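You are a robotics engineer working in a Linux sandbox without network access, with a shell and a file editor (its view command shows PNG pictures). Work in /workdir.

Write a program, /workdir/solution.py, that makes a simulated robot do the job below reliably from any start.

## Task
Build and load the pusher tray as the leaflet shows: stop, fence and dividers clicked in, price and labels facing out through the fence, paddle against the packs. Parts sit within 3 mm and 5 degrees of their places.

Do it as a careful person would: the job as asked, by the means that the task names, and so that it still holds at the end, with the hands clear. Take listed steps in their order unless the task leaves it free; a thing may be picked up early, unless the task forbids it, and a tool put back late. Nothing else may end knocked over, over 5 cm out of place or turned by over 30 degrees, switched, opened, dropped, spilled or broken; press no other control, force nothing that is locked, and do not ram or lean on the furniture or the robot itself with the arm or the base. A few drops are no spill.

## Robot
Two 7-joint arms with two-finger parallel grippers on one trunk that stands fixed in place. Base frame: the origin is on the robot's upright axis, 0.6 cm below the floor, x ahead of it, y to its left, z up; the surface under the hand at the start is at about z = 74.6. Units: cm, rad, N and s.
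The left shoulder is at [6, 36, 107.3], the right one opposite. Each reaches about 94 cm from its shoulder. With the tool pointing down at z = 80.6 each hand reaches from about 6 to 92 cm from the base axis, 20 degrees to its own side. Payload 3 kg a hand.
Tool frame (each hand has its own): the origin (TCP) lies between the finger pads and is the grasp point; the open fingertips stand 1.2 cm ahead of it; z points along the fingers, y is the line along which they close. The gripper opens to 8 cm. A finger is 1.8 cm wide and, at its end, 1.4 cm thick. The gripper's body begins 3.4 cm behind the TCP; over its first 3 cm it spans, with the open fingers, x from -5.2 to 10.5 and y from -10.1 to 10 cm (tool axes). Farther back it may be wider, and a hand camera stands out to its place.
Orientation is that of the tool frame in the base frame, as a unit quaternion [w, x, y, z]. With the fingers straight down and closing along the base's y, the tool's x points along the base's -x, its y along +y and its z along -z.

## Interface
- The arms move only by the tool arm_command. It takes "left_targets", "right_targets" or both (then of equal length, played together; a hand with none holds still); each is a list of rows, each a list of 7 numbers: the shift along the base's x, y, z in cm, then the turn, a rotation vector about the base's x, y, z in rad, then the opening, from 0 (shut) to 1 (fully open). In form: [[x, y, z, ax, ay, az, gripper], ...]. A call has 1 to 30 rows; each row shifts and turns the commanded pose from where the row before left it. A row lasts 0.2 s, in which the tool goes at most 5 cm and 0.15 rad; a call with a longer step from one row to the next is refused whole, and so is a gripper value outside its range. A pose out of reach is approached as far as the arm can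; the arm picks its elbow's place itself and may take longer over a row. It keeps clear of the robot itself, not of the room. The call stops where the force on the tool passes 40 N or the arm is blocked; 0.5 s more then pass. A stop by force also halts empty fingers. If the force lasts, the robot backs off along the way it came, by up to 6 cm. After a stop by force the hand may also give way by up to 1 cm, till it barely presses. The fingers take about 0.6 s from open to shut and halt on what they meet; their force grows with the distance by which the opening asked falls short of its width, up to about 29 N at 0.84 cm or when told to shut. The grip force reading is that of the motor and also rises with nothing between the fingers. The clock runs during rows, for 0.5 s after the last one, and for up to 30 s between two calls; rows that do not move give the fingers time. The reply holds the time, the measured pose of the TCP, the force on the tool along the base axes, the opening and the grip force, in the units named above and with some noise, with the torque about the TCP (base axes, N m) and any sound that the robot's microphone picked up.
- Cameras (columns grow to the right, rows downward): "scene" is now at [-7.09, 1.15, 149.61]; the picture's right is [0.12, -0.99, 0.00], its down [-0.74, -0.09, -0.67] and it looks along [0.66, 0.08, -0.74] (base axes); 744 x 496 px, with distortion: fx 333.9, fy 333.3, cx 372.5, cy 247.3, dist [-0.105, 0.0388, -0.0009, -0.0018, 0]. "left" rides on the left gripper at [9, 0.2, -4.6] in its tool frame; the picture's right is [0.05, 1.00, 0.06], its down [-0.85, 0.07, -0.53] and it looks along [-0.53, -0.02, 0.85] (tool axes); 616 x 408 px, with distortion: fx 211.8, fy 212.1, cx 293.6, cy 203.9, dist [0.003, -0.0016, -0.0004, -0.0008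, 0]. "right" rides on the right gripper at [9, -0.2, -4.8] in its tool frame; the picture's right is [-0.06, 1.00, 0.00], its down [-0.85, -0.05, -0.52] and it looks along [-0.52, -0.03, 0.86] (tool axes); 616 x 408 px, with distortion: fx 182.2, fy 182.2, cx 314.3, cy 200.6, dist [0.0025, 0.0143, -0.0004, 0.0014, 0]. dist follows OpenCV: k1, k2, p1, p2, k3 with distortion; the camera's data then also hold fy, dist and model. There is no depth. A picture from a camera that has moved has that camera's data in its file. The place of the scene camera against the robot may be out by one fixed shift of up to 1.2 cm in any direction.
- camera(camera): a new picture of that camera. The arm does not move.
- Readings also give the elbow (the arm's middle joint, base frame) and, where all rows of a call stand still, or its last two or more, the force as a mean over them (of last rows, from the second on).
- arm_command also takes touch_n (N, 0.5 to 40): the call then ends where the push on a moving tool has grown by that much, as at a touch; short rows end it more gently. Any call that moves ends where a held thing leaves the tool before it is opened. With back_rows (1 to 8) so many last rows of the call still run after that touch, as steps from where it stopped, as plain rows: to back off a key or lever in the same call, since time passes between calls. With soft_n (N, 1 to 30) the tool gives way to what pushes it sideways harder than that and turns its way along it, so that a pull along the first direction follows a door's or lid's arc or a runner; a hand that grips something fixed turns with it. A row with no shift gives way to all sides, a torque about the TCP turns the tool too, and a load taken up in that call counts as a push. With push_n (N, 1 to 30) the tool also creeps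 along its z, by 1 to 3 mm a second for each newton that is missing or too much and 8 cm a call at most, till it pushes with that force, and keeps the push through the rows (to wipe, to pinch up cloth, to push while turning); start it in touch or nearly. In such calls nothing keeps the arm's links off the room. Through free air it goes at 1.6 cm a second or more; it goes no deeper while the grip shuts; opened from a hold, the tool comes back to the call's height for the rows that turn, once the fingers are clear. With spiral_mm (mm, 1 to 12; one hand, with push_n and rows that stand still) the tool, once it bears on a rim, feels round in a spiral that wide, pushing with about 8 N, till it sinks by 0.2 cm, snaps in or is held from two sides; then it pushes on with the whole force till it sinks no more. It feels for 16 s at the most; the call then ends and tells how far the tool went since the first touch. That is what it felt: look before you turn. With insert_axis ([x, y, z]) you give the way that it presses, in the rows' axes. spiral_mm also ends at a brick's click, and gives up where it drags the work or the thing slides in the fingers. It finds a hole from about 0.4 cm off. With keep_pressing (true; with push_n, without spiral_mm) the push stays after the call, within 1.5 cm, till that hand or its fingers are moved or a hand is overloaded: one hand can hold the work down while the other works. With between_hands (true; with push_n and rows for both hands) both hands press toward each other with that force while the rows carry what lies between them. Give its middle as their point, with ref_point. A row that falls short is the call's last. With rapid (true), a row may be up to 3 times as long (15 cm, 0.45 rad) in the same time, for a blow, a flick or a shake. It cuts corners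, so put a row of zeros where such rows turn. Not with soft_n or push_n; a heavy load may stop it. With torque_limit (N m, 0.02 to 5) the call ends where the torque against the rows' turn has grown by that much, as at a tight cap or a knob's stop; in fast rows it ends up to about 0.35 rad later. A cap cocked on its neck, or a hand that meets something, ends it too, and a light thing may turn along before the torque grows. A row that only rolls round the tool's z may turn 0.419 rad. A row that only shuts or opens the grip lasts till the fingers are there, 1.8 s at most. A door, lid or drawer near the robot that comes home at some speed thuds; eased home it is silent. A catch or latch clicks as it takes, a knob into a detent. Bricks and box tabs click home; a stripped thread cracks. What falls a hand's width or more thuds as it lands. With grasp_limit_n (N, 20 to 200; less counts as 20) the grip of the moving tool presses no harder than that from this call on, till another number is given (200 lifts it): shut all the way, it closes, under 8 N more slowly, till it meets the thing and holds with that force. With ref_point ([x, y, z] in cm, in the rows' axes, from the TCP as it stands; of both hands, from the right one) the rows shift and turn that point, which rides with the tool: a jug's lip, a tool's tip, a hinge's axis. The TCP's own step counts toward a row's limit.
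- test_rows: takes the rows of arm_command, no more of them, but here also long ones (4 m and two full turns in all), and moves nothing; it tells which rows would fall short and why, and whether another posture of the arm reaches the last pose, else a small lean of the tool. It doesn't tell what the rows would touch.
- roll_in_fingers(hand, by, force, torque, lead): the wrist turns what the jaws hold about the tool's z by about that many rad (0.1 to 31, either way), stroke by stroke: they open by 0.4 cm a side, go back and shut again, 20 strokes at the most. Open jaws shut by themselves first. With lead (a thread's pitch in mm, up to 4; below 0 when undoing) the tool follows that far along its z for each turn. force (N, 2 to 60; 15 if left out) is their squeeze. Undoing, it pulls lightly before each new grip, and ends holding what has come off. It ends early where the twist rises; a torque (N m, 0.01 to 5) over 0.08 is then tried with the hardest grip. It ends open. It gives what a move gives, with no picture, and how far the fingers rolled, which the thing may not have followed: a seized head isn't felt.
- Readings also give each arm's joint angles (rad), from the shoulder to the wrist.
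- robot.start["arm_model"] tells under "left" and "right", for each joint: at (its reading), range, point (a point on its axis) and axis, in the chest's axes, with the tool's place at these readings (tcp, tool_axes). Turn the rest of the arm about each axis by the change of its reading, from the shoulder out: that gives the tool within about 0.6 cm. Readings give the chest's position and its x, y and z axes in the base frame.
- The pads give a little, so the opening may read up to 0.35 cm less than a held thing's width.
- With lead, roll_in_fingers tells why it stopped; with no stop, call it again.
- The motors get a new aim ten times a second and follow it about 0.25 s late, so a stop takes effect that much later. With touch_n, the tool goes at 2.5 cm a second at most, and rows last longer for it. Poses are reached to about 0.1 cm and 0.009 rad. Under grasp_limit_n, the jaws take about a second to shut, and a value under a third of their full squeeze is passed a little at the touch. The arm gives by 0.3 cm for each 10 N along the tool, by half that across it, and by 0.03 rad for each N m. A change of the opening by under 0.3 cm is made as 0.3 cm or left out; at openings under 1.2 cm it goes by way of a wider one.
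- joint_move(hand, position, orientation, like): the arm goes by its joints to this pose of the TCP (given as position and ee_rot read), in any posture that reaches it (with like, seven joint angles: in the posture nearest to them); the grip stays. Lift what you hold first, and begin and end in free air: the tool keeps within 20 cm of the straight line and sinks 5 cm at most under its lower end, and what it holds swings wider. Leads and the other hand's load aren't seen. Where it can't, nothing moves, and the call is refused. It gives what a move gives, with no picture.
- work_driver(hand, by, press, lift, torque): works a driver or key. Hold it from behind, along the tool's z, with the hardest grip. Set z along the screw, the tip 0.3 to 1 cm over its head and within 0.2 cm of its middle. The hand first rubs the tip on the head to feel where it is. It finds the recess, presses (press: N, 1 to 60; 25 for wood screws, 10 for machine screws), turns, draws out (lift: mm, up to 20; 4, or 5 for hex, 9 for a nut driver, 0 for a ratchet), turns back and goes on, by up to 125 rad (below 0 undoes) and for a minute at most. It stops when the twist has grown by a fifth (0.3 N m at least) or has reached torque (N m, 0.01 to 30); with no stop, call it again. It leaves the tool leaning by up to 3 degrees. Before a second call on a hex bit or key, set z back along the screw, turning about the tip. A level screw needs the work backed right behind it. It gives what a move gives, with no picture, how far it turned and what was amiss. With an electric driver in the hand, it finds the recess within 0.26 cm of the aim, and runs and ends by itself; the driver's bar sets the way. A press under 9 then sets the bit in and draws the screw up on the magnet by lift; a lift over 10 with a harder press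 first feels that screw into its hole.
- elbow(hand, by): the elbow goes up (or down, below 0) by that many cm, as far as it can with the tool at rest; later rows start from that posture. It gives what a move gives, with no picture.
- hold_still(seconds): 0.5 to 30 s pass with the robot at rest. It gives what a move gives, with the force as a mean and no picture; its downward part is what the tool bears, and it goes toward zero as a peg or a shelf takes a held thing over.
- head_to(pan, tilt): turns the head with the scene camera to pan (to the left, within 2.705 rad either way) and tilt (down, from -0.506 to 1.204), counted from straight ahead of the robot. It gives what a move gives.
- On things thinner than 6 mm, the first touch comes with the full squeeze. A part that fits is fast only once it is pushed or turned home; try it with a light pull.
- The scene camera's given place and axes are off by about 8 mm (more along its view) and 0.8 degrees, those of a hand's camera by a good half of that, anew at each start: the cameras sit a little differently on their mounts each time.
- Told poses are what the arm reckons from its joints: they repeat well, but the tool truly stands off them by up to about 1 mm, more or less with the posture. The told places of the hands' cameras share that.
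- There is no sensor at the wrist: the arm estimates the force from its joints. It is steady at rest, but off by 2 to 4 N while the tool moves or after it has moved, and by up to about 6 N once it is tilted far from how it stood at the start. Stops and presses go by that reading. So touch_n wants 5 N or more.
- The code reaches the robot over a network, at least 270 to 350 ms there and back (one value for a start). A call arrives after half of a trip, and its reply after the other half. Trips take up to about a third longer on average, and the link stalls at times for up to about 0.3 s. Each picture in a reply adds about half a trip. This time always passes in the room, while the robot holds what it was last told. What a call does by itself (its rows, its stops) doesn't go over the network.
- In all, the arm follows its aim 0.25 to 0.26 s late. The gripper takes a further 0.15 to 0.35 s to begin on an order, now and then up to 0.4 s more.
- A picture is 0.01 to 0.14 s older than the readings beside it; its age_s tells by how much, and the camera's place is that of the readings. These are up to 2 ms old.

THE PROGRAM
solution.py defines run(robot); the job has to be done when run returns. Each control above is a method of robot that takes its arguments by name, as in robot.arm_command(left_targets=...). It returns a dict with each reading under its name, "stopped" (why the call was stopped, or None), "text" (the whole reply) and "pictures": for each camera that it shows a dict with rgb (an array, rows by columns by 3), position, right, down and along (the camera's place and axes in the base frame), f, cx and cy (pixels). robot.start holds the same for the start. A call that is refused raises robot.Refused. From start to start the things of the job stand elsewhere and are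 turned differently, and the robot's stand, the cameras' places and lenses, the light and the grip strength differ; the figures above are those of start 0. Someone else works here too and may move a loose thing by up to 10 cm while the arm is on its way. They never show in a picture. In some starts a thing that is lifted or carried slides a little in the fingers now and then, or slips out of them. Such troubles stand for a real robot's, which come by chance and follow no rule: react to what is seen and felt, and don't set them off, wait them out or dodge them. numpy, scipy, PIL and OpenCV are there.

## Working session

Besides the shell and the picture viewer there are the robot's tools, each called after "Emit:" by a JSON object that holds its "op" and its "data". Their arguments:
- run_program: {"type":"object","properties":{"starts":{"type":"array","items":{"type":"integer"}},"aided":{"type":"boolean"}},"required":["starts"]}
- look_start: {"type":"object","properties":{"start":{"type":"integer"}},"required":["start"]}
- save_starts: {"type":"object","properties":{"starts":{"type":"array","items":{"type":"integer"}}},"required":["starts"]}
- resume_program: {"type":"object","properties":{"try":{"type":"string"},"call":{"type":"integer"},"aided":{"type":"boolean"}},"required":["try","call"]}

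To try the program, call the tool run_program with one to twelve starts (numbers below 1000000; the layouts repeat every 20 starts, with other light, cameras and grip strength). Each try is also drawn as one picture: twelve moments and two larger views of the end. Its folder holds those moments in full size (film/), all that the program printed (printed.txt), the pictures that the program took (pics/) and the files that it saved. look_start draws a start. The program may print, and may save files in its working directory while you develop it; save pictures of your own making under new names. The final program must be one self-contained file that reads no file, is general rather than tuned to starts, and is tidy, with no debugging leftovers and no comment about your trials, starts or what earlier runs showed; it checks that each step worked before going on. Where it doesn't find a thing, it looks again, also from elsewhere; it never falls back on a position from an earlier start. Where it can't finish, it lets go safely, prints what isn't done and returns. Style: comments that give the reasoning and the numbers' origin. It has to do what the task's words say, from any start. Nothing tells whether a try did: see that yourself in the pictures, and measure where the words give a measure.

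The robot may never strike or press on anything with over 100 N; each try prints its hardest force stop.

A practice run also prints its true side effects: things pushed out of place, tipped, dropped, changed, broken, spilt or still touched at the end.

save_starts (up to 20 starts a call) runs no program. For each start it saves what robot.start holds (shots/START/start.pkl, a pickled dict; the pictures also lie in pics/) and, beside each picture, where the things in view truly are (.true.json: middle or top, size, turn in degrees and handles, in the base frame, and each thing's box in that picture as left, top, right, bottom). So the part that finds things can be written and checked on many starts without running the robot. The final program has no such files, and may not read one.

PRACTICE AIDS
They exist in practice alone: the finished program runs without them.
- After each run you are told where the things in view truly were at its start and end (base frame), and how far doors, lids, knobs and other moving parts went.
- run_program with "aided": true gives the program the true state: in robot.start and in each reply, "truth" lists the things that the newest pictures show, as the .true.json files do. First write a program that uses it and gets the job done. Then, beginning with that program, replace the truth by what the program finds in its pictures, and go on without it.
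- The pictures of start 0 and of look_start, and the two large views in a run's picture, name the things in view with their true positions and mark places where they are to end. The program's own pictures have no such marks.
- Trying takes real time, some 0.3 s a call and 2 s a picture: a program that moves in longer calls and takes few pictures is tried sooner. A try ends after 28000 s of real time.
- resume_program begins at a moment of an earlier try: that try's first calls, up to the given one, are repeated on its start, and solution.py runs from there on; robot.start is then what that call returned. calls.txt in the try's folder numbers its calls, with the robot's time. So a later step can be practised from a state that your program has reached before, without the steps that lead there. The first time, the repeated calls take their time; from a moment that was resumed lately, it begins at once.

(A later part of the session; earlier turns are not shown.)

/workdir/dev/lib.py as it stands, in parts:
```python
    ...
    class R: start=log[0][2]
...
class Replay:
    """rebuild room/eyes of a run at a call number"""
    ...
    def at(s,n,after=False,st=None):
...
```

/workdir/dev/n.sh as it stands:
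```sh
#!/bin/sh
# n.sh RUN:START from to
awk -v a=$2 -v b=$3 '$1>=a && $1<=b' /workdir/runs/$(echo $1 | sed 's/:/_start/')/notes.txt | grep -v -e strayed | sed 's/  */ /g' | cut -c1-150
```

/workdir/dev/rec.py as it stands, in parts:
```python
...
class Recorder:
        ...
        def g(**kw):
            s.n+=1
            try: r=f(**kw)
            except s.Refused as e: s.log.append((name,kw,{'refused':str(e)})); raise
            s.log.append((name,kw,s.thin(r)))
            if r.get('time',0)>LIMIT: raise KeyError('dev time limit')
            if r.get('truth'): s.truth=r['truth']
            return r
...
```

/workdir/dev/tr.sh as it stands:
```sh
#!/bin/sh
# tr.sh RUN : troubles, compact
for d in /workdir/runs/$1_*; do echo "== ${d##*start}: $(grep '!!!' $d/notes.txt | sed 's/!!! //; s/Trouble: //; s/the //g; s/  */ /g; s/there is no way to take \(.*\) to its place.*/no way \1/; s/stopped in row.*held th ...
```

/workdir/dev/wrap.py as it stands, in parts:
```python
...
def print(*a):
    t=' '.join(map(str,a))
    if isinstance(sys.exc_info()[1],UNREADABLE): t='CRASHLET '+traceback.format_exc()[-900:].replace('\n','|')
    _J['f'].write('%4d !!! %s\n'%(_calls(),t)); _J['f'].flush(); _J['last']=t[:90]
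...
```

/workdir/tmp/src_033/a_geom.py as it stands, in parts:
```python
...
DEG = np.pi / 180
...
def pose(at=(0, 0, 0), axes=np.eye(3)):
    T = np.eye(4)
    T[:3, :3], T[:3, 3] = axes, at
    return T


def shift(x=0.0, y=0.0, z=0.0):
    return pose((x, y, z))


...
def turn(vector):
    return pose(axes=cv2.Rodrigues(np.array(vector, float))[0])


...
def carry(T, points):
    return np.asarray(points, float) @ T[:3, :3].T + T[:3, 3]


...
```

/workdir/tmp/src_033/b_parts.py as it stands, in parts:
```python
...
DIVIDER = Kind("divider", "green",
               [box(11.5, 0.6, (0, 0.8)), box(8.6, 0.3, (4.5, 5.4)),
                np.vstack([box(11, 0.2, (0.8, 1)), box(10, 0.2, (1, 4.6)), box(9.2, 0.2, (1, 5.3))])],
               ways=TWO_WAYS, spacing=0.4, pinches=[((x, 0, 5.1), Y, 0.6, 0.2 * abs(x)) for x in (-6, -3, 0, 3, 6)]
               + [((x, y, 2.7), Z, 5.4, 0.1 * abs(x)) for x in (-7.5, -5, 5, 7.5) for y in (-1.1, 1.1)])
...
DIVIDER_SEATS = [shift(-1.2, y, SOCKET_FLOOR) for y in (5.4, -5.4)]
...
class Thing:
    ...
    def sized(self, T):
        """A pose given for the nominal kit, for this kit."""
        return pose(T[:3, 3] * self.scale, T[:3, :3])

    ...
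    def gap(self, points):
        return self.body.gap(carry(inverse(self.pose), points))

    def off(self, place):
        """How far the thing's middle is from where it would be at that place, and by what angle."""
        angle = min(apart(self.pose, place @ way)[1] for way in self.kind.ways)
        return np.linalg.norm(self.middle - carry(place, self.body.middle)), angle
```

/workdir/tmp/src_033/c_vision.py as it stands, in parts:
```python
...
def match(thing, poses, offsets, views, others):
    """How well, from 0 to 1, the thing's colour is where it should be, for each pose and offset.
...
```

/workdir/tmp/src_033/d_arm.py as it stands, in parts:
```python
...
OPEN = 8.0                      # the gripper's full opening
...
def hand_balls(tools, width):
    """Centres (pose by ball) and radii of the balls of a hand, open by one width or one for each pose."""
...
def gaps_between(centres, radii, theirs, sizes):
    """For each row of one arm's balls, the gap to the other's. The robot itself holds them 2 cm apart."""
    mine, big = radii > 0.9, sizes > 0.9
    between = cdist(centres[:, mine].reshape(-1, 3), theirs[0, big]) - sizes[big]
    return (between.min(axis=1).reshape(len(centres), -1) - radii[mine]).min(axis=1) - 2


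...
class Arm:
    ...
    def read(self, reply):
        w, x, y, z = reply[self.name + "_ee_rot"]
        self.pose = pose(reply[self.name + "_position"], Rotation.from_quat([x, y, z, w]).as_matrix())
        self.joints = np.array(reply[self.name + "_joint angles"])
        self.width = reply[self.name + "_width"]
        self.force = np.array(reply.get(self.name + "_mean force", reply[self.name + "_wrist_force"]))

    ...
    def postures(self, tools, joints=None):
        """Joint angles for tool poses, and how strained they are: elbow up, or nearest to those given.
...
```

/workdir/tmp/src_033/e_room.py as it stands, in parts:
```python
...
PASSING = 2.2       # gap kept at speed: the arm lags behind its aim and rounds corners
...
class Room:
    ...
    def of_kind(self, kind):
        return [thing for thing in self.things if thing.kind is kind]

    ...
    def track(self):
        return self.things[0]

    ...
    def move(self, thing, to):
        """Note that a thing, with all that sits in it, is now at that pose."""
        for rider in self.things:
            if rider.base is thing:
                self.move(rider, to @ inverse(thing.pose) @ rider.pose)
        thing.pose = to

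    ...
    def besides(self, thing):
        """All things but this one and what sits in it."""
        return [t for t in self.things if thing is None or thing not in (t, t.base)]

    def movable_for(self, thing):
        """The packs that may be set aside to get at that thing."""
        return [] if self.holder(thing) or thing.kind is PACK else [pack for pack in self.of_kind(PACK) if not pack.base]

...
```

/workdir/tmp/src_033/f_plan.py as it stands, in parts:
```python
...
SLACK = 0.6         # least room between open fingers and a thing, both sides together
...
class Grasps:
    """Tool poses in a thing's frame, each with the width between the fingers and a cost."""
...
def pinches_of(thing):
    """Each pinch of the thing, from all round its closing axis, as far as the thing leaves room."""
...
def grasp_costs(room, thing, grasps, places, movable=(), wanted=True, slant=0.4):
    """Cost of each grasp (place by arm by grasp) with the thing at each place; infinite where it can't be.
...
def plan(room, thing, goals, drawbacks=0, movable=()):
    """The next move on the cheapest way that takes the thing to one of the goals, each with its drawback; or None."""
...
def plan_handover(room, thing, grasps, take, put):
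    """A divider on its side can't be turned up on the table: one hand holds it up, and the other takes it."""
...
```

```bash
cd /workdir; sh dev/tr.sh 033 50
```

```text
== 10:  157 INJECT fence [65.1 44.6 80.8]; 226 INJECT stop [ 74.1 -36.7 78.7]; 229 stop has slipped out of fingers; 290 left arm fell short; 370 INJECT divider [54.8 3. 89.5]; 437 INJECT divider [59.3 8.7 83.4]; 464 no way divider; 565 paddle is not in its seat; 600 paddle is not in its seat; 625 paddle is not in its seat; 657 INJECT pack [ 73.1 -16.8 82.5]; 660 pack has slipped out of fingers; 714 INJECT pack [64.6 5.1 89.6]; 835 The tray is built and loaded.
== 2:  129 spring has slipped out of fingers; 360 INJECT divider [ 43.5 -15.5 88.8]; 434 INJECT divider [ 37. -12. 79.8]; 437 divider has slipped out of fingers; 463 stopped (left hand): held thing left tool; co; 509 divider does not go into its seat; 591 INJECT pack [59.2 -6.3 88.5]; 602 pack has slipped out of fingers; 628 fingers missed pack; 661 fingers missed pack; 676 fingers missed pack; 734 INJECT pack [71.9 4.9 94.7]; 860 The tray is built and loaded.
== 3:  93 paddle does not slide along rail; 254 INJECT stop [ 76.1 -30.6 81.4]; 431 INJECT divider [67.5 -5.8 81.3]; 501 INJECT divider [49. 7. 90.1]; 615 INJECT pack [78.5 9.7 93.7]; 687 no way pack; 707 INJECT pack [ 53.2 -30.6 83.3]; 710 pack has slipped out of fingers; 772 fingers missed pack; 789 fingers missed pack; 837 fingers missed pack; 990 The tray is built and loaded.
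== 6:  56 INJECT paddle [ 58.1 -11. 81.7]; 173 INJECT fence [ 53.9 -28.9 92.3]; 247 stopped (right hand): held thing left tool; c; 267 INJECT stop [ 60.1 -35.1 78.5]; 270 stop has slipped out of fingers; 452 INJECT divider [50.1 1.7 80.7]; 549 INJECT pack [54.2 12.2 90.7]; 573 no way pack; 592 no way pack; 611 no way pack; 630 no way pack; 649 no way pack; 668 no way pack; 686 no way pack; 704 no way pack; 722 no way pack; 725 Not done: load front pack
== 7:  140 INJECT fence [ 60.3 -40.1 77.1]; 143 fence has slipped out of fingers; 167 fence has slipped out of fingers; 353 INJECT divider [53.6 -8.2 88.4]; 392 INJECT divider [ 28. -13.8 79.3]; 395 divider has slipped out of fingers; 528 INJECT pack [52. 4.9 96. ]; 556 no way pack; 576 no way pack; 596 no way pack; 615 no way pack; 634 no way pack; 655 no way pack; 675 no way pack; 738 INJECT pack [48.1 -5.5 94.5]; 842 The tray is built and loaded.
== 8:  164 INJECT fence [ 49.5 -36.1 80.2]; 189 fence does not sit in fingers as planned; 291 INJECT stop [51. -7.6 85.8]; 372 INJECT divider [56.5 4.3 88. ]; 412 INJECT divider [46.4 4.8 79.2]; 451 no way divider; 470 no way divider; 495 no way divider; 518 no way divider; 541 no way divider; 564 no way divider; 587 no way divider; 611 no way divider; 634 no way divider; 637 Not done: click second divider in
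```

```bash
cd /workdir && sh dev/n.sh 033:6 549 615; echo; sh dev/n.sh 033:7 528 690 | grep -v confirm | cut -c1-130; echo; sh dev/n.sh 033:8 412 520 | grep -v confirm | cut -c1-130; cat dev/near.py
```

```text
 549 !!! INJECT pack [54.2 12.2 90.7]
 552 !!! Trouble: injected drop
 565 1220 search pack sup 0.73 mer 0.72 err(0.02 0.01 0.01|92 t90) 
 565 1220 confirm track sup 0.92 moved 0.03 0.0 err(-0.01 0.08 0.01|0 t0) 0.94 0.00
 565 1220 reach pack 1.33
 570 1263 touch 0.06 -0.03 0.08
 571 1269 nudged pack 5.35 0.28 -1.30 -3.00 2.90
 573 !!! Trouble: there is no way to take the pack to its place as it lies
 584 1295 search pack sup 0.66 mer 0.75 err(0.08 -0.03 -0.09|93 t90) 
 584 1295 confirm track sup 0.88 moved 0.03 0.0 err(0.01 0.09 0.01|0 t0) 0.91 0.00
 584 1295 reach pack 1.35
 589 1338 touch 0.05 0.00 0.20
 590 1343 nudged pack 5.34 0.28 -1.70 -1.60 2.20
 592 !!! Trouble: there is no way to take the pack to its place as it lies
 603 1364 search pack sup 0.66 mer 0.75 err(0.08 0.03 -0.09|93 t90) 
 603 1364 confirm track sup 0.91 moved 0.01 0.0 err(0.00 0.09 0.01|0 t0) 0.93 0.00
 603 1364 reach pack 1.32
 608 1407 touch 0.04 -0.03 0.20
 609 1413 nudged pack 5.34 0.28 -1.80 -2.90 3.80
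 611 !!! Trouble: there is no way to take the pack to its place as it lies

 528 !!! INJECT pack [52. 4.9 96. ]
 531 !!! Trouble: injected drop
 545 1152 search pack sup 0.67 mer 0.77 err(-0.03 0.16 -0.11|90 t90) 
 545 1152 reach pack 12.73
 553 1201 touch 0.03 0.01 0.15
 554 1206 nudged pack 14.00 0.00 2.40 -1.10 5.00
 556 !!! Trouble: there is no way to take the pack to its place as it lies
 567 1229 search pack sup 0.64 mer 0.70 err(-0.10 0.17 -0.11|90 t90) 
 567 1229 reach pack 2.08
 573 1272 touch -0.00 0.06 0.10
 574 1278 nudged pack 5.20 0.28 0.50 -0.60 1.00
 576 !!! Trouble: there is no way to take the pack to its place as it lies
 587 1294 search pack sup 0.69 mer 0.74 err(-0.10 0.28 -0.09|90 t90) 
 587 1294 reach pack 2.21
 593 1337 touch 0.04 -0.01 0.14
 594 1342 nudged pack 5.20 0.28 -1.20 -1.10 0.50
 596 !!! Trouble: there is no way to take the pack to its place as it lies
 607 1357 search pack sup 0.65 mer 0.72 err(-0.08 0.19 -0.09|90 t90) 
 607 1357 reach pack 2.10
 612 1398 touch 0.03 -0.07 0.13
 613 1399 nudged pack 5.20 0.28 -0.10 -1.50 -0.50
 615 !!! Trouble: there is no way to take the pack to its place as it lies
 626 1415 search pack sup 0.67 mer 0.72 err(-0.02 0.27 -0.09|90 t90) 
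 626 1415 reach pack 2.08
 631 1456 touch -0.03 -0.05 0.10
 632 1462 nudged pack 5.20 0.28 0.10 -1.20 1.10
 634 !!! Trouble: there is no way to take the pack to its place as it lies
 645 1478 search pack sup 0.69 mer 0.74 err(-0.09 0.20 -0.09|90 t90) 
 645 1478 reach pack 1.78
 652 1526 touch 0.02 -0.02 0.14
 653 1532 nudged pack 5.20 0.28 -0.70 1.60 5.50
 655 !!! Trouble: there is no way to take the pack to its place as it lies
 667 1553 search pack sup 0.64 mer 0.71 err(-0.07 0.12 -0.10|90 t90) 
 667 1553 reach pack 1.73
 672 1594 touch 0.01 -0.02 0.11
 673 1600 nudged pack 5.20 0.28 -0.40 -0.80 0.40
 675 !!! Trouble: there is no way to take the pack to its place as it lies
 686 1618 search pack sup 0.56 mer 0.60 err(-0.13 0.09 0.00|179 t93) 
 686 1618 plan pack 2.10 -1.00 1.00 0.00

 412 !!! INJECT divider [46.4 4.8 79.2]
 415 !!! Trouble: injected drop
 430 878 search divider sup 0.64 mer 0.79 err(-0.01 -0.23 -0.01|79 t78) 
 430 878 plan divider 8.27 1.00 0.00 0.00
 443 936 search divider sup 0.68 mer 0.85 err(-0.05 0.14 -0.05|94 t93) 
 443 936 reach divider 18.54
 448 977 touch -0.01 0.01 -0.43
 449 979 nudged divider 4.00 0.00 1.00 1.20 9.10
 451 !!! Trouble: there is no way to take the divider to its place as it lies
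 462 1001 search divider sup 0.72 mer 0.87 err(-0.05 -0.09 -0.03|94 t93) 
 462 1001 reach divider 18.83
 467 1042 touch 0.02 0.05 -0.45
 468 1044 nudged divider 4.00 0.00 1.40 3.00 7.20
 470 !!! Trouble: there is no way to take the divider to its place as it lies
 484 1069 search divider sup 0.75 mer 0.89 err(-0.01 -0.06 -0.04|94 t93) 
 484 1069 reach divider 18.37
 492 1117 touch 0.02 -0.02 -0.42
 493 1120 nudged divider 4.00 0.00 1.10 -4.10 5.20
 495 !!! Trouble: there is no way to take the divider to its place as it lies
 507 1143 search divider sup 0.77 mer 0.90 err(-0.09 0.04 -0.03|94 t93) 
 507 1143 reach divider 19.04
 515 1192 touch 0.10 -0.02 -0.44
 516 1194 nudged divider 4.00 0.00 1.40 1.50 7.90
 518 !!! Trouble: there is no way to take the divider to its place as it lies
# near.py RUN:START name from to [size] : plain crops round the true place of a thing in each picture
exec(open('/workdir/dev/lib.py').read())
a=sys.argv[1:]; ims=[]
while a:
    r=Replay(a.pop(0)); name=a.pop(0); lo,hi=int(a.pop(0)),int(a.pop(0)); R=r.at(hi,True)
    st=[x for x in r.states if x[1]>=lo and x[3] is not None and name in R.things[x[3]].kind.name]; me=R.things[st[0][3]]
    for n in range(lo,hi+1):
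        if r.calls[n][0]!='camera': continue
        v=r.view(n); c=[x for x in v.truth or [] if NAMES.get(x['name']) is me.kind]
        if c: x=min(c,key=lambda x:np.linalg.norm(me.middle-x['centre'])); at=np.array(x['centre']); print(n,x['centre'],x['size'],x['yaw'],x['tilt'],x['foot_top_z'],round(R.table,2))
        elif v.truth: continue
        else: at=me.middle
        im=crop(v,[me.moved(pose(at-me.middle)@me.pose)],int(os.environ.get('S',300)),int(os.environ.get('PAD',20)),dots=False); cv2.putText(im,'%s %d'%(r.d.split('start')[-1],n),(3,14),0,.5,(255,255,0),1); ims.append(im)
sheet(ims,min(int(os.environ.get('C',4)),len(ims)))
```

```bash
cd /workdir && sed -n 270,328p src/h_hands.py; python dev/c.py 033:6 l 587 591 | cut -c1-220;  python dev/c.py 033:6 r 587 591 | cut -c1-220; python dev/near.py 033:6 pack 563 565 033:6 pack 583 584 033:7 pack 566 567 033:7 pack 586 587 033:8 divider 461 462 033:8 divider 506 507
```

```text
        """Push the paddle along the rail to that x."""
        room, eyes, track = self.room, self.eyes, self.room.track
        side = np.sign(room.along(paddle) - to)
        point = ON_PLATE if side < 0 else ON_SPRING if any(t.base is paddle for t in room.things) else ON_CUP
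        path = [paddle.pose, track.pose @ shift(to, 0, SLAB_TOP * track.scale)]
        arm, tools = self.reach(paddle, [(Grasps(pushes_on(paddle, point)), path, 0)])
        arm.opening = 0
        room.bring(arm, self.clear_above(tools[0]), tools)
        if not eyes.confirm(paddle, eyes.views_at_hand(arm, paddle)):
            room.lost.append(paddle)
        tool = paddle.pose @ inverse(path[0]) @ tools[0]
        room.make_way(arm, [up(5, tool), *tools])
        if room.lost or apart(tool, tools[0])[0] > 1 or arm.feel(arm.aim_for(tool), step=0.4):
            arm.shunned.append(tool)
            raise Trouble("the paddle is not where it was")
        slack = RUN_UP
        # The track is so light that a paddle that sticks would take it along unfelt: each stroke is checked by eye.
        for most in (2.5, 4, 4, 4, 4, 4):
            left = side * (room.along(paddle) - to)
            if left < 0.06:
                break
            stroke, before = min(left - 0.3 * (left > 0.6) - 0.3 * slack, most), arm.pose
            arm.feel(arm.aim_for(pose(-side * (slack + stroke) * track.pose[:3, 0]) @ before), min(stroke / 4, 0.25) + 0.05, 12)
            expected = paddle.moved(pose(step_between(before, arm.pose)[:3] + side * slack * track.pose[:3, 0]) @ paddle.pose)
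            views = eyes.views_at_hand(arm, paddle) if room.other(arm).parked() else [eyes.picture(a) for a in room.arms]
            eyes.confirm(track, views)
            room.slide(paddle, room.along(expected))
            seen, slack = eyes.confirm(paddle, views), 0
            note("pushed", paddle, None, stroke, side * (room.along(paddle) - to), *arm.force)  # DEV
            if not seen or side * (room.along(paddle) - to) > left - stroke + 1:
                room.lost.append(paddle)
                break
        arm.go(pose(side * RUN_UP * track.pose[:3, 0]) @ arm.aim, pace=0.1)
        self.lift_off(arm)
        if room.lost:
            raise Trouble("the paddle does not slide along the rail")

    def nudge(self, thing):
        """Tip up a thing that the fingers can't get round, or drag it into the open."""
        self.room.lost.append(thing)
        arm, tools = self.reach(thing, nudges(self.room, thing))
        self.touch(arm, tools)
        arm.go(*[up(-0.3, stepped(arm.aim, step_between(tools[0], T))) for T in tools], pace=0.15)     # with about 8 N
        note("nudged", thing, None, *apart(tools[0], tools[-1]), *arm.force)  # DEV
        arm.go(arm.aim @ shift(z=-3), pace=0.2)
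        arm.go(self.clear_above(arm.aim), pace=0.5)

    def press(self, thing, point, clicked):
        """Press on a point of the thing's top, harder and harder till clicked()."""
        arm, tools = self.reach(thing, [(presses_on(pose(point)), [thing.pose], 0)])
        height, tool = self.touch(arm, tools), arm.aim
        if abs(height) < 0.45:
            # The arm gives about 1 cm for 28 N, so each step adds some 6 N; the robot stops at 40 N.
            for _ in range(7):
                if clicked() or arm.force[2] > 32 or arm.go(up(-0.22, arm.aim)):
                    break
        note("pressed", thing, None, clicked(), *arm.force, *step_between(tool, arm.pose)[:3])  # DEV
        arm.go(up(1, tool), pace=0.15)
        arm.go(self.clear_above(tool), pace=0.5)
587 arm_c 6 1333.9 [59.72  2.32 82.66] w 0.0 g 3.8 F [-2.6 -1.2  1.7]  
588 arm_c 10 1335.9 [59.8   2.34 82.47] w 0.0 g 4.0 F [-1.5 -1.6  2.7]  hand): the force on the tool changed  
589 arm_c 9 1337.5 [59.82  2.29 82.47] w 0.0 g 3.6 F [-1.8 -2.2  2.9]  hand): the force on the tool changed  
590 arm_c 25 1343.3 [64.2   3.4  79.39] w 0.0 g 3.5 F [-1.7 -1.6  2.2]  
591 arm_c 4 1344.9 [65.42  3.5  82.11] w 0.0 g 3.4 F [-1.6 -3.3  2.2]  
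563 [56.7, 1.6, 78.6] [9.1, 4.9, 10.1] -166.0 90 [76.1, 81.0] 74.1
565 [56.7, 1.6, 78.6] [9.1, 4.9, 10.1] -166.0 90 [76.1, 81.0] 74.1
584 [56.9, 1.9, 78.6] [9.1, 4.9, 10.1] -168.0 90 [76.1, 81.0] 74.1
567 [38.3, 22.4, 75.5] [8.8, 4.7, 9.8] -98.0 90 [73.1, 77.9] 73.05
587 [38.4, 24.4, 75.5] [8.8, 4.7, 9.8] -93.0 90 [73.1, 77.9] 73.05
462 [34.0, -4.1, 73.5] [21.5, 1.1, 5.1] -84.0 93 [72.8, 74.2] 73.0
507 [34.1, -4.1, 73.5] [21.5, 1.1, 5.1] -84.0 93 [72.8, 74.2] 73.0
```

View /workdir/tmp/m.png

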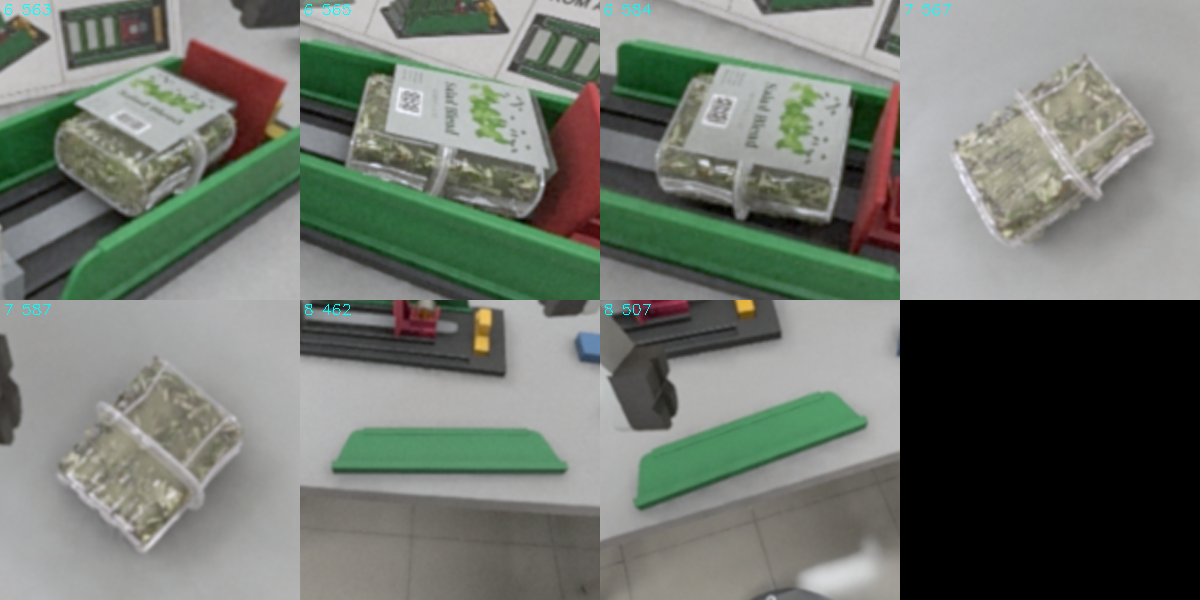

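```bash
cd /workdir && python - <<'E'
import glob,re,collections
c=collections.Counter(); n=0
for d in sorted(glob.glob('runs/0*_start*')):
    try: L=open(d+'/notes.txt').read().splitlines()
    except: continue
    if not any('STEP survey' in l for l in L): continue
    n+=1; held=None; inj=-99
    for l in L:
        m=re.match(r'\s*(\d+)\s+\d+ grip\s+(\D+?)\s+\d',l)
        if m: held=m.group(2)
        if 'INJECT' in l: inj=int(l.split()[0])
        if '!!!' in l and ('slipped out' in l or 'left the tool' in l) and int(l.split()[0])-inj>5: c[held]+=1
print(n,c)
E
sed -n 1,168p src/f_plan.py
```

```text
55 Counter({'fence': 8, 'paddle': 6, 'pack': 3, 'spring': 3, 'stop': 2, 'divider': 2})
# ---------------------------------------------------------------------------------------------
# Choosing grasps. A thing that lies on the wrong face, or within the wrong arm's reach, is set
# down on the way and taken anew; a pack that leaves the hand no room is set aside first.
# ---------------------------------------------------------------------------------------------

FINGERTIP = 1.2     # ahead of the TCP
SLACK = 0.6         # least room between open fingers and a thing, both sides together
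BRUSHING = 0.6      # a hand that comes nearer than this to a pack might knock it over
RUN_UP = 0.5        # room between the fingertips and what they are about to push
DETOUR = 4.0        # cost of one more move; a barely usable grasp costs about as much

# grasp: the tool's pose in the thing's frame as it lies. hold: the thing's pose in the shut hand.
# taker: the move by which the other hand takes the thing over, if the place is in the air.
Move = collections.namedtuple("Move", "arm grasp hold width place final blockers taker", defaults=(None, False, [], None))


class Grasps:
    """Tool poses in a thing's frame, each with the width between the fingers and a cost."""

    def __init__(self, rows):
        self.tools, self.widths, self.costs = map(np.array, zip(*rows))

    def move(self, arm, number, **more):
        return Move(arm, self.tools[number], inverse(self.tools[number]), self.widths[number])._replace(**more)


def pinches_of(thing):
    """Each pinch of the thing, from all round its closing axis, as far as the thing leaves room."""
    pad = np.array([(x, 0, z) for x in np.linspace(-0.8, 0.8, 7) for z in np.linspace(-0.4, 1.1, 7)])
    for point, axis, width, cost in thing.kind.pinches:
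        width, ahead = width * thing.scale, np.roll(axis, 1)
        tools = [thing.sized(pose(point, np.c_[np.cross(y, ahead), y, ahead])) @ turn(angle * Y)
                 for y in (axis, -axis) for angle in np.arange(0, 360, 5) * DEG]
        # The hand has to stay clear of the thing's other parts even if it comes 2 mm off.
        centres, radii = hand_balls([T @ shift(x, 0, 0.15) for T in tools for x in (-0.15, 0.15)], width + 0.2)
        for tool, gap in zip(tools, (thing.body.gap(centres) - radii).reshape(len(tools), -1).min(axis=1)):
            covered = (thing.body.gap(carry(tool, pad + (width / 2 - 0.05) * Y)) < 0).mean() if gap > 0.03 else 0
            if covered > 0.2:
                yield tool, width, cost + (1 - covered) ** 2


def presses_on(spot, angles=range(0, 360, 15), leans=range(-30, 31, 10)):
    """Poses of the shut hand with its fingertips on a spot, given as a pose whose z points out of the thing."""
    return Grasps((spot @ turn(angle * DEG * Z) @ DOWN @ turn(lean * DEG * Y) @ shift(0.8 * np.sign(lean), 0, -FINGERTIP),
                   0, abs(lean) / 8) for angle in angles for lean in leans)


def pushes_on(paddle, point):
    """Poses of the shut hand with its fingertips RUN_UP before or behind a point of the paddle."""
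    spot, side = paddle.sized(pose(point)), np.sign(point[0])
    for lean, roll, way in itertools.product(np.arange(0, 41, 5) * DEG, np.arange(-20, 21, 5) * DEG, TWO_WAYS):
        # The two fingertips together are 1.8 cm long and 2.8 cm wide.
        tool = (spot @ shift(z=1.5 * abs(roll)) @ turn(roll * X) @ turn(side * lean * Y)
                @ shift(0.9 * side, 0, FINGERTIP) @ way @ DOWN)
        centres, radii = hand_balls(tool, 0)
        if (paddle.body.gap(centres) - radii - 0.2 * (radii > 1.2)).min() > -0.1:
            yield shift(side * RUN_UP) @ tool, 0, 12 * abs(roll)


def grasp_costs(room, thing, grasps, places, movable=(), wanted=True, slant=0.4):
    """Cost of each grasp (place by arm by grasp) with the thing at each place; infinite where it can't be.

    slant is the sine of the angle by which the fingers may close off the level; at 1 the hand may point anywhere.
    """
    tools = np.reshape(places, (-1, 1, 4, 4)) @ grasps.tools
    costs = np.full((len(places), 2, len(grasps.tools)), np.inf)
    lean, off_level = np.arccos(np.clip(-tools[..., 2, 2], -1, 1)), abs(tools[..., 2, 1])
    place, grasp = np.nonzero(wanted & ((lean < 73 * DEG) & (off_level < slant) | (slant == 1)))
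    centres, radii = hand_balls(tools[place, grasp], grasps.widths[grasp] + SLACK)
    over_table = (centres[..., 2] - radii).min(axis=1) - room.table
    usable = over_table > (-0.2 if thing.kind is DIVIDER else 0.1)     # beside a divider, the fingers feel for it
    gaps = np.zeros(len(place))
    others = room.besides(thing) if room.holder(thing) else room.things
    gaps[usable] = room.gaps_to([t for t in others if t not in (thing, *movable)], centres[usable], radii)
    usable &= gaps > 0.05
    if not usable.any():
        return costs
    place, grasp, centres = place[usable], grasp[usable], centres[usable]
    base = grasps.costs[grasp] + lean[place, grasp] ** 2 + 0.3 / (gaps[usable] + 0.1) + 0.1 / np.maximum(over_table[usable], 0.1)
    for other in movable:
        gaps = room.gaps_to([other], centres, radii)
        base += np.where(gaps < BRUSHING, 1.5 * DETOUR, 0.2 * (FAR - gaps))
    for number, arm in enumerate(room.arms):
        joints, strain = arm.postures(tools[place, grasp])
        links, sizes = arm.balls(tools[place, grasp], joints, 0)
        links, sizes = links[:, len(radii):], sizes[len(radii):]
        gaps = np.minimum(room.gaps_to(room.things, links, sizes), (links[..., 2] - sizes).min(axis=1) - room.table)
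        for T in arm.shunned:       # what went wrong once is not tried again while there is another way
            strain += 2 * (np.linalg.norm((tools[place, grasp] - T) * [3, 3, 3, 1], axis=(1, 2)) < 1)
        costs[place, number, grasp] = np.where(gaps > 1, base + 1.5 * strain, np.inf)
    return costs


def ways_to_take(thing):
    """How the thing may be taken to lie, in its own frame, and at what cost."""
    yield from ((way, 0) for way in thing.kind.ways)
    if thing.kind is CARD:
        # At the very end of the arm's reach the hand has to lean across the card. The fingers
        # then tip the card, and its light holder rocks a little till the card is out.
        pinch = thing.sized(pose(CARD.pinches[0][0]))
        for angle in (-20, -15, -10, -5, 5, 10, 15, 20):
            yield pinch @ turn(angle * DEG * X) @ inverse(pinch), abs(angle) * DETOUR / 5


def plan(room, thing, goals, drawbacks=0, movable=()):
    """The next move on the cheapest way that takes the thing to one of the goals, each with its drawback; or None."""
    holder = room.holder(thing)
    rows = list(pinches_of(thing))
    grasps = Grasps(rows + [(inverse(holder.hold), holder.width, 0)] if holder else rows)
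    ways, extra = map(np.array, zip(*ways_to_take(thing)))
    if holder:
        take = np.full((1, 2, len(grasps.tools)), np.inf)
        take[0, room.arms.index(holder), -1] = 0
    else:
        take = grasp_costs(room, thing, grasps, thing.pose @ ways, movable, slant=0.9) + extra[:, None, None]

    places = goals
    onward = put = grasp_costs(room, thing, grasps, goals, movable) + np.reshape(drawbacks, (-1, 1, 1))
    # A single stop needs only the grasps that work at either end; more stops need them all.
    at_ends = np.isfinite(np.concatenate([take, put])).any(axis=(0, 1))
    for stops, wanted, worth in ((1, at_ends, DETOUR), (3, True, 3 * DETOUR)) if thing.kind is not CARD else ():
        if (take.min(axis=0) + onward.min(axis=0, initial=np.inf)).min() > take.min() + put.min(initial=np.inf) + worth:
            rests = room.resting_places(thing)
            there = grasp_costs(room, thing, grasps, rests, movable, wanted)
            if holder and np.isinf(there[..., -1]).all():
                # It has slid so that the hand would meet the table first: it is let go from just above.
                held = np.arange(len(grasps.tools)) == len(rows)
                there = np.minimum(there, grasp_costs(room, thing, grasps, up(1.5, np.array(rests)), movable, held))
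            places, onward = goals + rests, put
            for _ in range(stops):
                remaining = (there + onward.min(axis=0)).min(axis=(1, 2)) + DETOUR
                onward = np.concatenate([put, there + remaining[:, None, None]])

    total = take.min(axis=0) + onward.min(axis=0, initial=np.inf)
    if np.isinf(total.min()):
        return plan_handover(room, thing, grasps, take[0], put.min(axis=0, initial=np.inf))
    arm, grasp = np.unravel_index(total.argmin(), total.shape)
    way, place, tool = ways[take[:, arm, grasp].argmin()], onward[:, arm, grasp].argmin(), grasps.tools[grasp]
    hand = hand_balls([thing.pose @ way @ tool, places[place] @ tool], grasps.widths[grasp] + SLACK)
    plan.cost = (total.min(), take[:, arm, grasp].min())  # DEV
    return grasps.move(room.arms[arm], grasp, grasp=way @ tool, place=places[place], final=place < len(goals),
                       blockers=[other for other in movable if room.gaps_to([other], *hand).min() < BRUSHING])


def plan_handover(room, thing, grasps, take, put):
    """A divider on its side can't be turned up on the table: one hand holds it up, and the other takes it."""
    gives, gets = [np.isfinite(costs).any(axis=0) for costs in (take, put)]
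    if thing.kind is not DIVIDER or not gives.any() or not gets.any():
        return None
    places = [shift(46, y, room.table + 25) @ turn(angle * DEG * Z) for y in (-8, 8) for angle in range(0, 360, 30)]
    give = (take + grasp_costs(room, thing, grasps, places, (), gives, slant=1))[..., gives]
    get = (put + grasp_costs(room, thing, grasps, places, (), gets))[..., gets]
    takers = hand_balls(grasps.tools[gets], 3)
    clear = [gaps_between(*takers, *hand_balls(tool, OPEN)) > PASSING for tool in grasps.tools[gives]]
    total = give[..., None] + get[:, ::-1, None] + np.where(clear, 0, np.inf)
    for _ in range(40):
        place, number, first, second = np.unravel_index(total.argmin(), total.shape)
        if np.isinf(total.min()):
            break
        plan.cost = (total.min(), 0)  # DEV
        moves = [grasps.move(room.arms[number], np.flatnonzero(gives)[first], place=places[place]),
                 grasps.move(room.arms[1 - number], np.flatnonzero(gets)[second], place=places[place])]
        balls = [m.arm.balls(m.place @ m.grasp, m.arm.postures(m.place @ m.grasp)[0], m.width) for m in moves]
        if gaps_between(*balls[0], *balls[1]) > PASSING:
            return moves[0]._replace(taker=moves[1])
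        total[place, number, first] = np.inf
    return None
```

```bash
cd /workdir && cat dev/lib.py | head -60; cat tmp/t7.py | head -30; grep -n "def propped" -A14 src/e_room.py
```

```text
# dev helpers: load the sources, truth -> things
import glob,json,pickle,sys,time,os
for _f in sorted(glob.glob('/workdir/src/*.py')): exec(compile(open(_f).read(),_f,'exec'))
exec(open('/workdir/dev/truth.py').read())
np.set_printoptions(precision=2,suppress=True,linewidth=170)
def load_run(d):
    """-> arms, cams, views (each with .call,.state), log"""
    log=pickle.load(open(d+'/log.pkl','rb'))
    class R: start=log[0][2]
    arms=[Arm(R,n,None) for n in('left','right')]
    files=[f for f in sorted(glob.glob(d+'/pics/*.png'),key=lambda f:int(os.path.basename(f).split('_')[0])) if not os.path.basename(f).startswith('000')]
    pts=np.array([(x,y,74.2) for x in range(40,86,2) for y in range(-44,45,2)],float)
    cams={}; views=[]
    for i,(name,kw,r) in enumerate(log):
        if 'left_position' in r: [a.read(r) for a in arms]
        if name=='camera':
            c=kw['camera']; f=files.pop(0); p=dict(r['pictures'][c],rgb=cv2.imread(f)[...,::-1])
            if c not in cams: cams[c]=Camera(c,p)
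            v=View(cams[c],p,[(b[0][0],b[1]) for b in(a.balls(a.pose,a.joints,a.width) for a in arms)],pts); v.f=f; v.call=i; v.truth=r.get('truth'); v.tools=[a.pose for a in arms]; views.append(v)
    return arms,cams,views,log
def layout(n):
    T={}
    for f in glob.glob(f'/workdir/shots/{n%20}/pics/*.true.json'):
        for a in json.load(open(f))['things']: T[(a['name'],tuple(a['centre']))]=a
    return true_things(list(T.values()))
def crop(v,things,size=300,pad=14,gam=.7,dots=True):
    P=np.vstack([carry(t.pose,t.look.points[~t.look.hides(carry(inverse(t.pose),v.eye),t.look.points,-.01)]) for t in things]); u=v.project(P)
    u0=v.project(carry(things[0].pose,things[0].body.corners)); u0=np.clip(u0,0,v.camera.size)
    m=(u0.min(0)+u0.max(0))/2; k=size/((u0.max(0)-u0.min(0)).max()+2*pad)*(1 if v.camera.name=='scene' else -1)
    im=cv2.warpAffine(v.rgb[...,::-1],np.array([[k,0,size/2-k*m[0]],[0,k,size/2-k*m[1]]]),(size,size),flags=cv2.INTER_CUBIC); im=(255*np.clip(im*.6,0,1)**gam).astype(np.uint8)
    if dots:
        for q in u: cv2.circle(im,tuple(np.round(np.clip(size/2+(q-m)*k,-9,999)).astype(int).tolist()),1 if size>350 else 0,(255,0,255),-1)
    return im
def sheet(ims,c,out='/workdir/tmp/m.png'):
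    ims=list(ims)
    while len(ims)%c: ims.append(ims[0]*0)
    cv2.imwrite(out,np.vstack([np.hstack(ims[i:i+c]) for i in range(0,len(ims),c)]))
SURVEYS=sorted(glob.glob('/workdir/runs/00[78]_*'))
def start_of(d): return int(d.rstrip('/').split('start')[-1])
def calibrated(d):
    arms,cams,views,log=load_run(d); e,p,s=pickle.load(open('/workdir/tmp/cal.pkl','rb'))[d]
    for c in cams: cams[c].error=e[c]
    return views,Thing(TRACK,s,p)
def note(*a): pass
KINDS={k.name:k for k in globals().copy().values() if isinstance(k,Kind)}
class Replay:
    """rebuild room/eyes of a run at a call number"""
    def __init__(s,d):
        s.d=d=glob.glob('/workdir/runs/'+d.replace(':','_start'))[0] if not os.path.isdir(d) else d
        s.log=pickle.load(open(d+'/log.pkl','rb')); s.states=pickle.load(open(d+'/states.pkl','rb'))
        s.calls=[l for l in s.log if l[0]!='test_rows']
        fs=[f for f in sorted(glob.glob(d+'/pics/*.png'),key=lambda f:int(os.path.basename(f).split('_')[0])) if not os.path.basename(f).startswith('000_')]
        s.files=dict(zip([i for i,l in enumerate(s.calls) if l[0]=='camera'],fs))
        s.start=dict(s.log[0][2]); s.start['pictures']={n:dict(p,rgb=cv2.imread(f'{d}/pics/000_{n}.png')[...,::-1]) for n,p in s.start['pictures'].items()}
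        s.job=Job(s); s.room,s.eyes=s.job.room,s.job.eyes
    def camera(s,camera):
        return {'pictures':{camera:dict(s.calls[s.n][2]['pictures'][camera],rgb=cv2.imread(s.files[s.n])[...,::-1])}}
    def arms_at(s,n):
        r=[l[2] for l in s.calls[:n+1] if 'left_position' in l[2]][-1]
        for a in s.room.arms: a.read(r); a.aim=a.pose; a.opening=a.width
exec(open('/workdir/dev/lib.py').read())
from multiprocessing import Pool
PACK_SEATS=[shift(x,0,LANE_FLOOR)@FACING_OUT for x in (-10.85,-6.08,-1.3)]
def one(n):
    class R: start=pickle.load(open(f'/workdir/shots/{n}/start.pkl','rb'))
    arms=[Arm(R,a,None) for a in('left','right')]
    for a in arms: a.shunned=[]
    things,s,z=layout(n); room=Room(arms,z); room.things=things; room.unseen=0
    tr=room.of_kind(TRACK)[0]
    if not room.of_kind(LEAFLET): things.append(Thing(LEAFLET,1,pose(tr.pose[:3,3]+21*X)))
    room.footing=np.vstack([carry(t.pose,t.body.corners) for t in things]); room.footing[:,2]=z
    room.of_kind(CARD)[0].base=room.of_kind(CARD_HOLDER)[0]
    out='%2d s%.2f'%(n,s); t0=time.time()
    pk=room.of_kind(PACK); dv=room.of_kind(DIVIDER); loose=list(pk); one=lambda k:room.of_kind(k)[0]
    for th,seat,after in [(one(PADDLE),PADDLE_ENTRY,PADDLE_SEAT),(one(SPRING),PADDLE_SEAT@SPRING_IN_PADDLE,None),(one(FENCE),FENCE_SEAT,None),(one(STOP),STOP_SEAT,None),(one(CARD),CARD_SEAT,None),(dv[0],DIVIDER_SEATS[0],None),(dv[1],DIVIDER_SEATS[1],None),(pk[0],PACK_SEATS[0],None),(pk[1],PACK_SEATS[2],None),(pk[2],shift(z=1.9)@PACK_SEATS[1],PACK_SEATS[1])]:
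        out+=' '+th.kind.name[-6:][:3]+':'
        for i in range(7):
            try:
                m=plan(room,th,[tr.pose@tr.sized(seat)@w for w in th.kind.ways],0,[p for p in loose if p is not th])
                if not m: raise Trouble()
                if m.blockers:
                    b=m.blockers[0]; pl=room.resting_places(b); m=plan(room,b,pl,[room.crowding(b,T) for T in pl]); b.pose=m.place; out+='[%s%.0f]'%(m.arm.name[0],plan.cost[0]); continue
            except Trouble:
                out+='FAIL'
                if th.kind is not CARD: break
                m=plan(room,th.base,*handing_places(room,th,tr.pose@tr.sized(seat)),loose); room.move(th.base,m.place); out+='<%s%.0f %d>'%(m.arm.name[0],plan.cost[0],len(m.blockers)); continue
            ln=[np.degrees(np.arccos(np.clip(-T[2,2],-1,1))) for T in(th.pose@m.grasp,m.place@inverse(m.hold))]
            out+=m.arm.name[0].upper()+'%.0f'%plan.cost[0]+('(%.0f,%.0f)'%tuple(ln) if max(ln)>8 else '')+('~%.0f'%(apart(m.grasp,inverse(m.hold))[1]/DEG) if th.kind is CARD else ''); th.pose=m.place
            if m.final: break
        if th in loose: loose.remove(th)
67:    def propped(self, thing, others):
68-        """Whether one of the others is near enough to hold the thing off the table."""
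69-        return min(other.gap(carry(thing.pose, thing.body.points)).min() for other in others) < 0.5
70-
71-    def overhang(self, spots):
72-        """How far spots lie outside the footing. The table's edges are not known, but it lies under that."""
73-        sides = ConvexHull(self.footing[:, :2]).equations
74-        return (spots[..., :2] @ sides[:, :2].T + sides[:, 2]).max(axis=-1)
75-
76-    def gaps_at(self, thing, places):
77-        """The gaps that the thing would leave to the others at these places."""
78-        points = thing.body.points[::5]
79-        return self.gaps_to(self.besides(thing), np.array([carry(T, points) for T in places]), 0)
80-
81-    def resting_places(self, thing):
```

```bash
cd /workdir && sed -n 60,80p dev/lib.py; cat > tmp/t40.py <<'E'
exec(open('/workdir/dev/lib.py').read())
r=Replay('033:8'); R=r.at(484,True)
d=[t for t in R.of_kind(DIVIDER) if t.pose[2,2]<.5][0]
print(d.pose,d.middle,R.table)
rows=list(pinches_of(d)); g=Grasps(rows)
take=grasp_costs(R,d,g,[d.pose],R.movable_for(d),slant=.9)
print(len(rows),np.isfinite(take).sum(axis=2),take.min(axis=2))
for s in DIVIDER_SEATS:
    put=grasp_costs(R,d,g,[R.track.pose@d.sized(s)@w for w in DIVIDER.ways],R.movable_for(d)); print(np.isfinite(put).sum(axis=2))
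tools=d.pose@g.tools
lean=np.degrees(np.arccos(-tools[:,2,2])); ok=(lean<73)&(abs(tools[:,2,1])<.9)
c,ra=hand_balls(tools[ok],g.widths[ok]+SLACK); ot=(c[...,2]-ra).min(axis=1)-R.table
print(ok.sum(),np.sort(ot)[::-1][:20])
print([t.kind.name+str(round(t.gap(carry(d.pose,d.body.points)).min(),1)) for t in R.besides(d)])
E
OMP_NUM_THREADS=1 python tmp/t40.py; grep -n "DIVIDER = " -A12 src/b_parts.py
```

```text
        for a in s.room.arms: a.read(r); a.aim=a.pose; a.opening=a.width
    def at(s,n,after=False,st=None):
        st=(st or next((x for x in s.states if x[1]>=n+after),s.states[-1]))[4]; R=s.room
        R.things=[Thing(KINDS[k],sc,p) for k,sc,p,b in st['things']]
        for t,x in zip(R.things,st['things']): t.base=None if x[3] is None else R.things[x[3]]
        R.table,R.footing,R.unseen=st['table'],st['footing'],st['unseen']
        for k,e in st['cams'].items(): s.eyes.cameras[k].error=e
        s.arms_at(n)
        for a,(l,h,g,aim,o) in zip(R.arms,st['arms']):
            a.load=None if l is None else R.things[l]; a.hold=h; a.gripped=g
            if a.load: R.move(a.load,a.pose@h)
        s.job.seats={R.things[i]:v for i,v in st['seats'].items()}
        return R
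    def view(s,n):
        s.n=n; s.arms_at(n); c=s.calls[n][1]['camera']
        v=s.eyes.picture(None if c=='scene' else s.room.arms[c=='right']); v.truth=s.calls[n][2].get('truth'); return v
def edge_crop(v,t,others,size=300,reach=3,pad=14):
    """dots: green found, red not"""
    e=Edges(v,t,others,reach); u0=np.clip(v.project(carry(t.pose,t.body.corners)),0,v.camera.size)
    m=(u0.min(0)+u0.max(0))/2; k=size/((u0.max(0)-u0.min(0)).max()+2*pad)*(1 if v.camera.name=='scene' else -1)
    im=crop(v,[t],size,pad,dots=False)
[[-0.11  0.06  0.99 32.19]
 [ 0.99  0.01  0.11 -8.34]
 [-0.    1.   -0.06 73.62]
 [ 0.    0.    0.    1.  ]] [34.69 -8.06 73.46] 72.99996558524032
454 [[65 89]] [[2.1  1.95]]
[[95 79]
 [95 79]]
[[96 89]
 [96 89]]
134 [ 0.01  0.01  0.01  0.01  0.01  0.01  0.01  0.01 -0.04 -0.04 -0.04 -0.04 -0.04 -0.04 -0.04 -0.04 -0.04 -0.04 -0.04 -0.04]
['track7.1', 'leaflet31.8', 'divider18.5', 'paddle12.0', 'stop9.9', 'spring holder11.1', 'card holder4.4', 'pack45.0', 'pack25.3', 'pack42.1', 'fence19.4', 'spring13.8', 'price card20.5']
90:DIVIDER = Kind("divider", "green",
91-               [box(11.5, 0.6, (0, 0.8)), box(8.6, 0.3, (4.5, 5.4)),
92-                np.vstack([box(11, 0.2, (0.8, 1)), box(10, 0.2, (1, 4.6)), box(9.2, 0.2, (1, 5.3))])],
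93-               ways=TWO_WAYS, spacing=0.4, pinches=[((x, 0, 5.1), Y, 0.6, 0.2 * abs(x)) for x in (-6, -3, 0, 3, 6)]
94-               + [((x, y, 2.7), Z, 5.4, 0.1 * abs(x)) for x in (-7.5, -5, 5, 7.5) for y in (-1.1, 1.1)])
95-# A pack is a tub of leaves with a flange. Its label hangs from a white flap on the lid.
96-TUB = rounded(3.5, 1.65, 0.5, (0, 9.4))
97-FLAP, LABEL = box((-3.65, 2.9), (-2.4, 0.15), (9.45, 9.5)), box((-3.65, 2.9), (-2.35, -2.3), (1.4, 9.45))
98-PACK = Kind("pack", "leaves", [box(4.25, 2.3, (0, 9.5))], [TUB, FLAP, LABEL], plain=False,
99-            paint=[(TUB, 0.7, ALL_ROUND), (TUB[TUB[:, 2] > 0], 0.6, Z), (LABEL, 0.15, -Y),
100-                   (box((-2.8, 2.1), (-2.35, -2.35), (5.6, 7.7)), 0.8, -Y), (FLAP, 0.0, Z)],
101-            pinches=[((0, 0, 9.2), Y, 4.6, 0)] + [((x, 0, z), Y, 4.6, 3) for x in (-3.1, 3.1) for z in (0.9, 8.6)],
102-            mark=Mark(lattice(2.4, (-1.6, -0.6), (9.5, 9.5)), Z, (0, 0, 1), 0.45, turn(np.pi * Z)))
```

```bash
cd /workdir && cat >> tmp/t40.py <<'E'
print('---')
done=[t for t in R.of_kind(DIVIDER) if t is not d][0]
s=max(DIVIDER_SEATS,key=lambda s:done.off(R.track.pose@d.sized(s))[0])
put=grasp_costs(R,d,g,[R.track.pose@d.sized(s)@w for w in DIVIDER.ways],R.movable_for(d)).min(axis=0); take=take[0]
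gives, gets = [np.isfinite(costs).any(axis=0) for costs in (take, put)]
places = [shift(46, y, R.table + 25) @ turn(angle * DEG * Z) for y in (-8, 8) for angle in range(0, 360, 30)]
give = (take + grasp_costs(R, d, g, places, (), gives, slant=1))[..., gives]
get = (put + grasp_costs(R, d, g, places, (), gets))[..., gets]
print(np.isfinite(give).sum(axis=2).T,np.isfinite(get).sum(axis=2).T,sep='\n')
takers = hand_balls(g.tools[gets], 3)
clear = np.array([gaps_between(*takers, *hand_balls(tool, OPEN)) for tool in g.tools[gives]]); print(clear.max(),PASSING,(clear>PASSING).mean())
total = give[..., None] + get[:, ::-1, None] + np.where(clear>PASSING, 0, np.inf); print(total.min(),np.isfinite(total).sum())
print(plan_handover(R,d,g,take,put) is not None, plan(R,d,[R.track.pose@d.sized(s)@w for w in DIVIDER.ways],0,R.movable_for(d)))
E
OMP_NUM_THREADS=1 python tmp/t40.py | sed -n '/---/,$p'
```

```text
---
[[30 21 43 61 65 54 23  3  3 18 18 18 36 26 35 56 62 65 65 54 58 31 21 21]
 [80 88 89 70 46 52 45 32 27 34 62 74 39 71 82 88 44 50 37 34 19  5  1  0]]
[[151 150 130  95 127 142 151 150 130  95 127 142 153 151 139 114 122 145 153 151 139 114 122 145]
 [144 136 113 109 133 142 144 136 113 109 133 142 142 134 120  90 124 141 142 134 120  90 124 141]]
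10.04007181676696 2.2 0.1592857918159123
7.325192416932527 42946
False None
```

```bash
cd /workdir && cat >> tmp/t40.py <<'E'
print('+++')
t0=time.time(); out=[]
for i in range(600):
    place, number, first, second = np.unravel_index(total.argmin(), total.shape)
    if np.isinf(total.min()): break
    moves = [g.move(R.arms[number], np.flatnonzero(gives)[first], place=places[place]), g.move(R.arms[1 - number], np.flatnonzero(gets)[second], place=places[place])]
    balls = [m.arm.balls(m.place @ m.grasp, m.arm.postures(m.place @ m.grasp)[0], m.width) for m in moves]
    gp=float(np.ravel(gaps_between(*balls[0], *balls[1]))[0])
    if i<4 or gp>PASSING and len(out)<8: out.append(1); print(i,place,number,first,second,round(total.min(),2),round(gp,2),round(clear[first,second],2),round(time.time()-t0,1))
    total[place, number, first] = np.inf
print(i,time.time()-t0)
E
OMP_NUM_THREADS=1 python tmp/t40.py | sed -n '/+++/,$p'
```

```text
+++
0 0 1 101 72 7.33 -10.53 2.23 0.0
1 0 1 102 72 7.34 -9.3 2.33 0.0
2 0 1 103 72 7.49 -9.6 2.36 0.0
3 1 1 103 72 7.57 -9.14 2.36 0.0
49 6 0 86 95 8.46 2.48 2.48 0.4
57 17 0 58 66 8.55 2.5 2.31 0.5
64 17 0 86 95 8.63 2.48 2.48 0.6
68 17 0 88 64 8.65 2.33 2.33 0.6
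599 5.122092962265015
```

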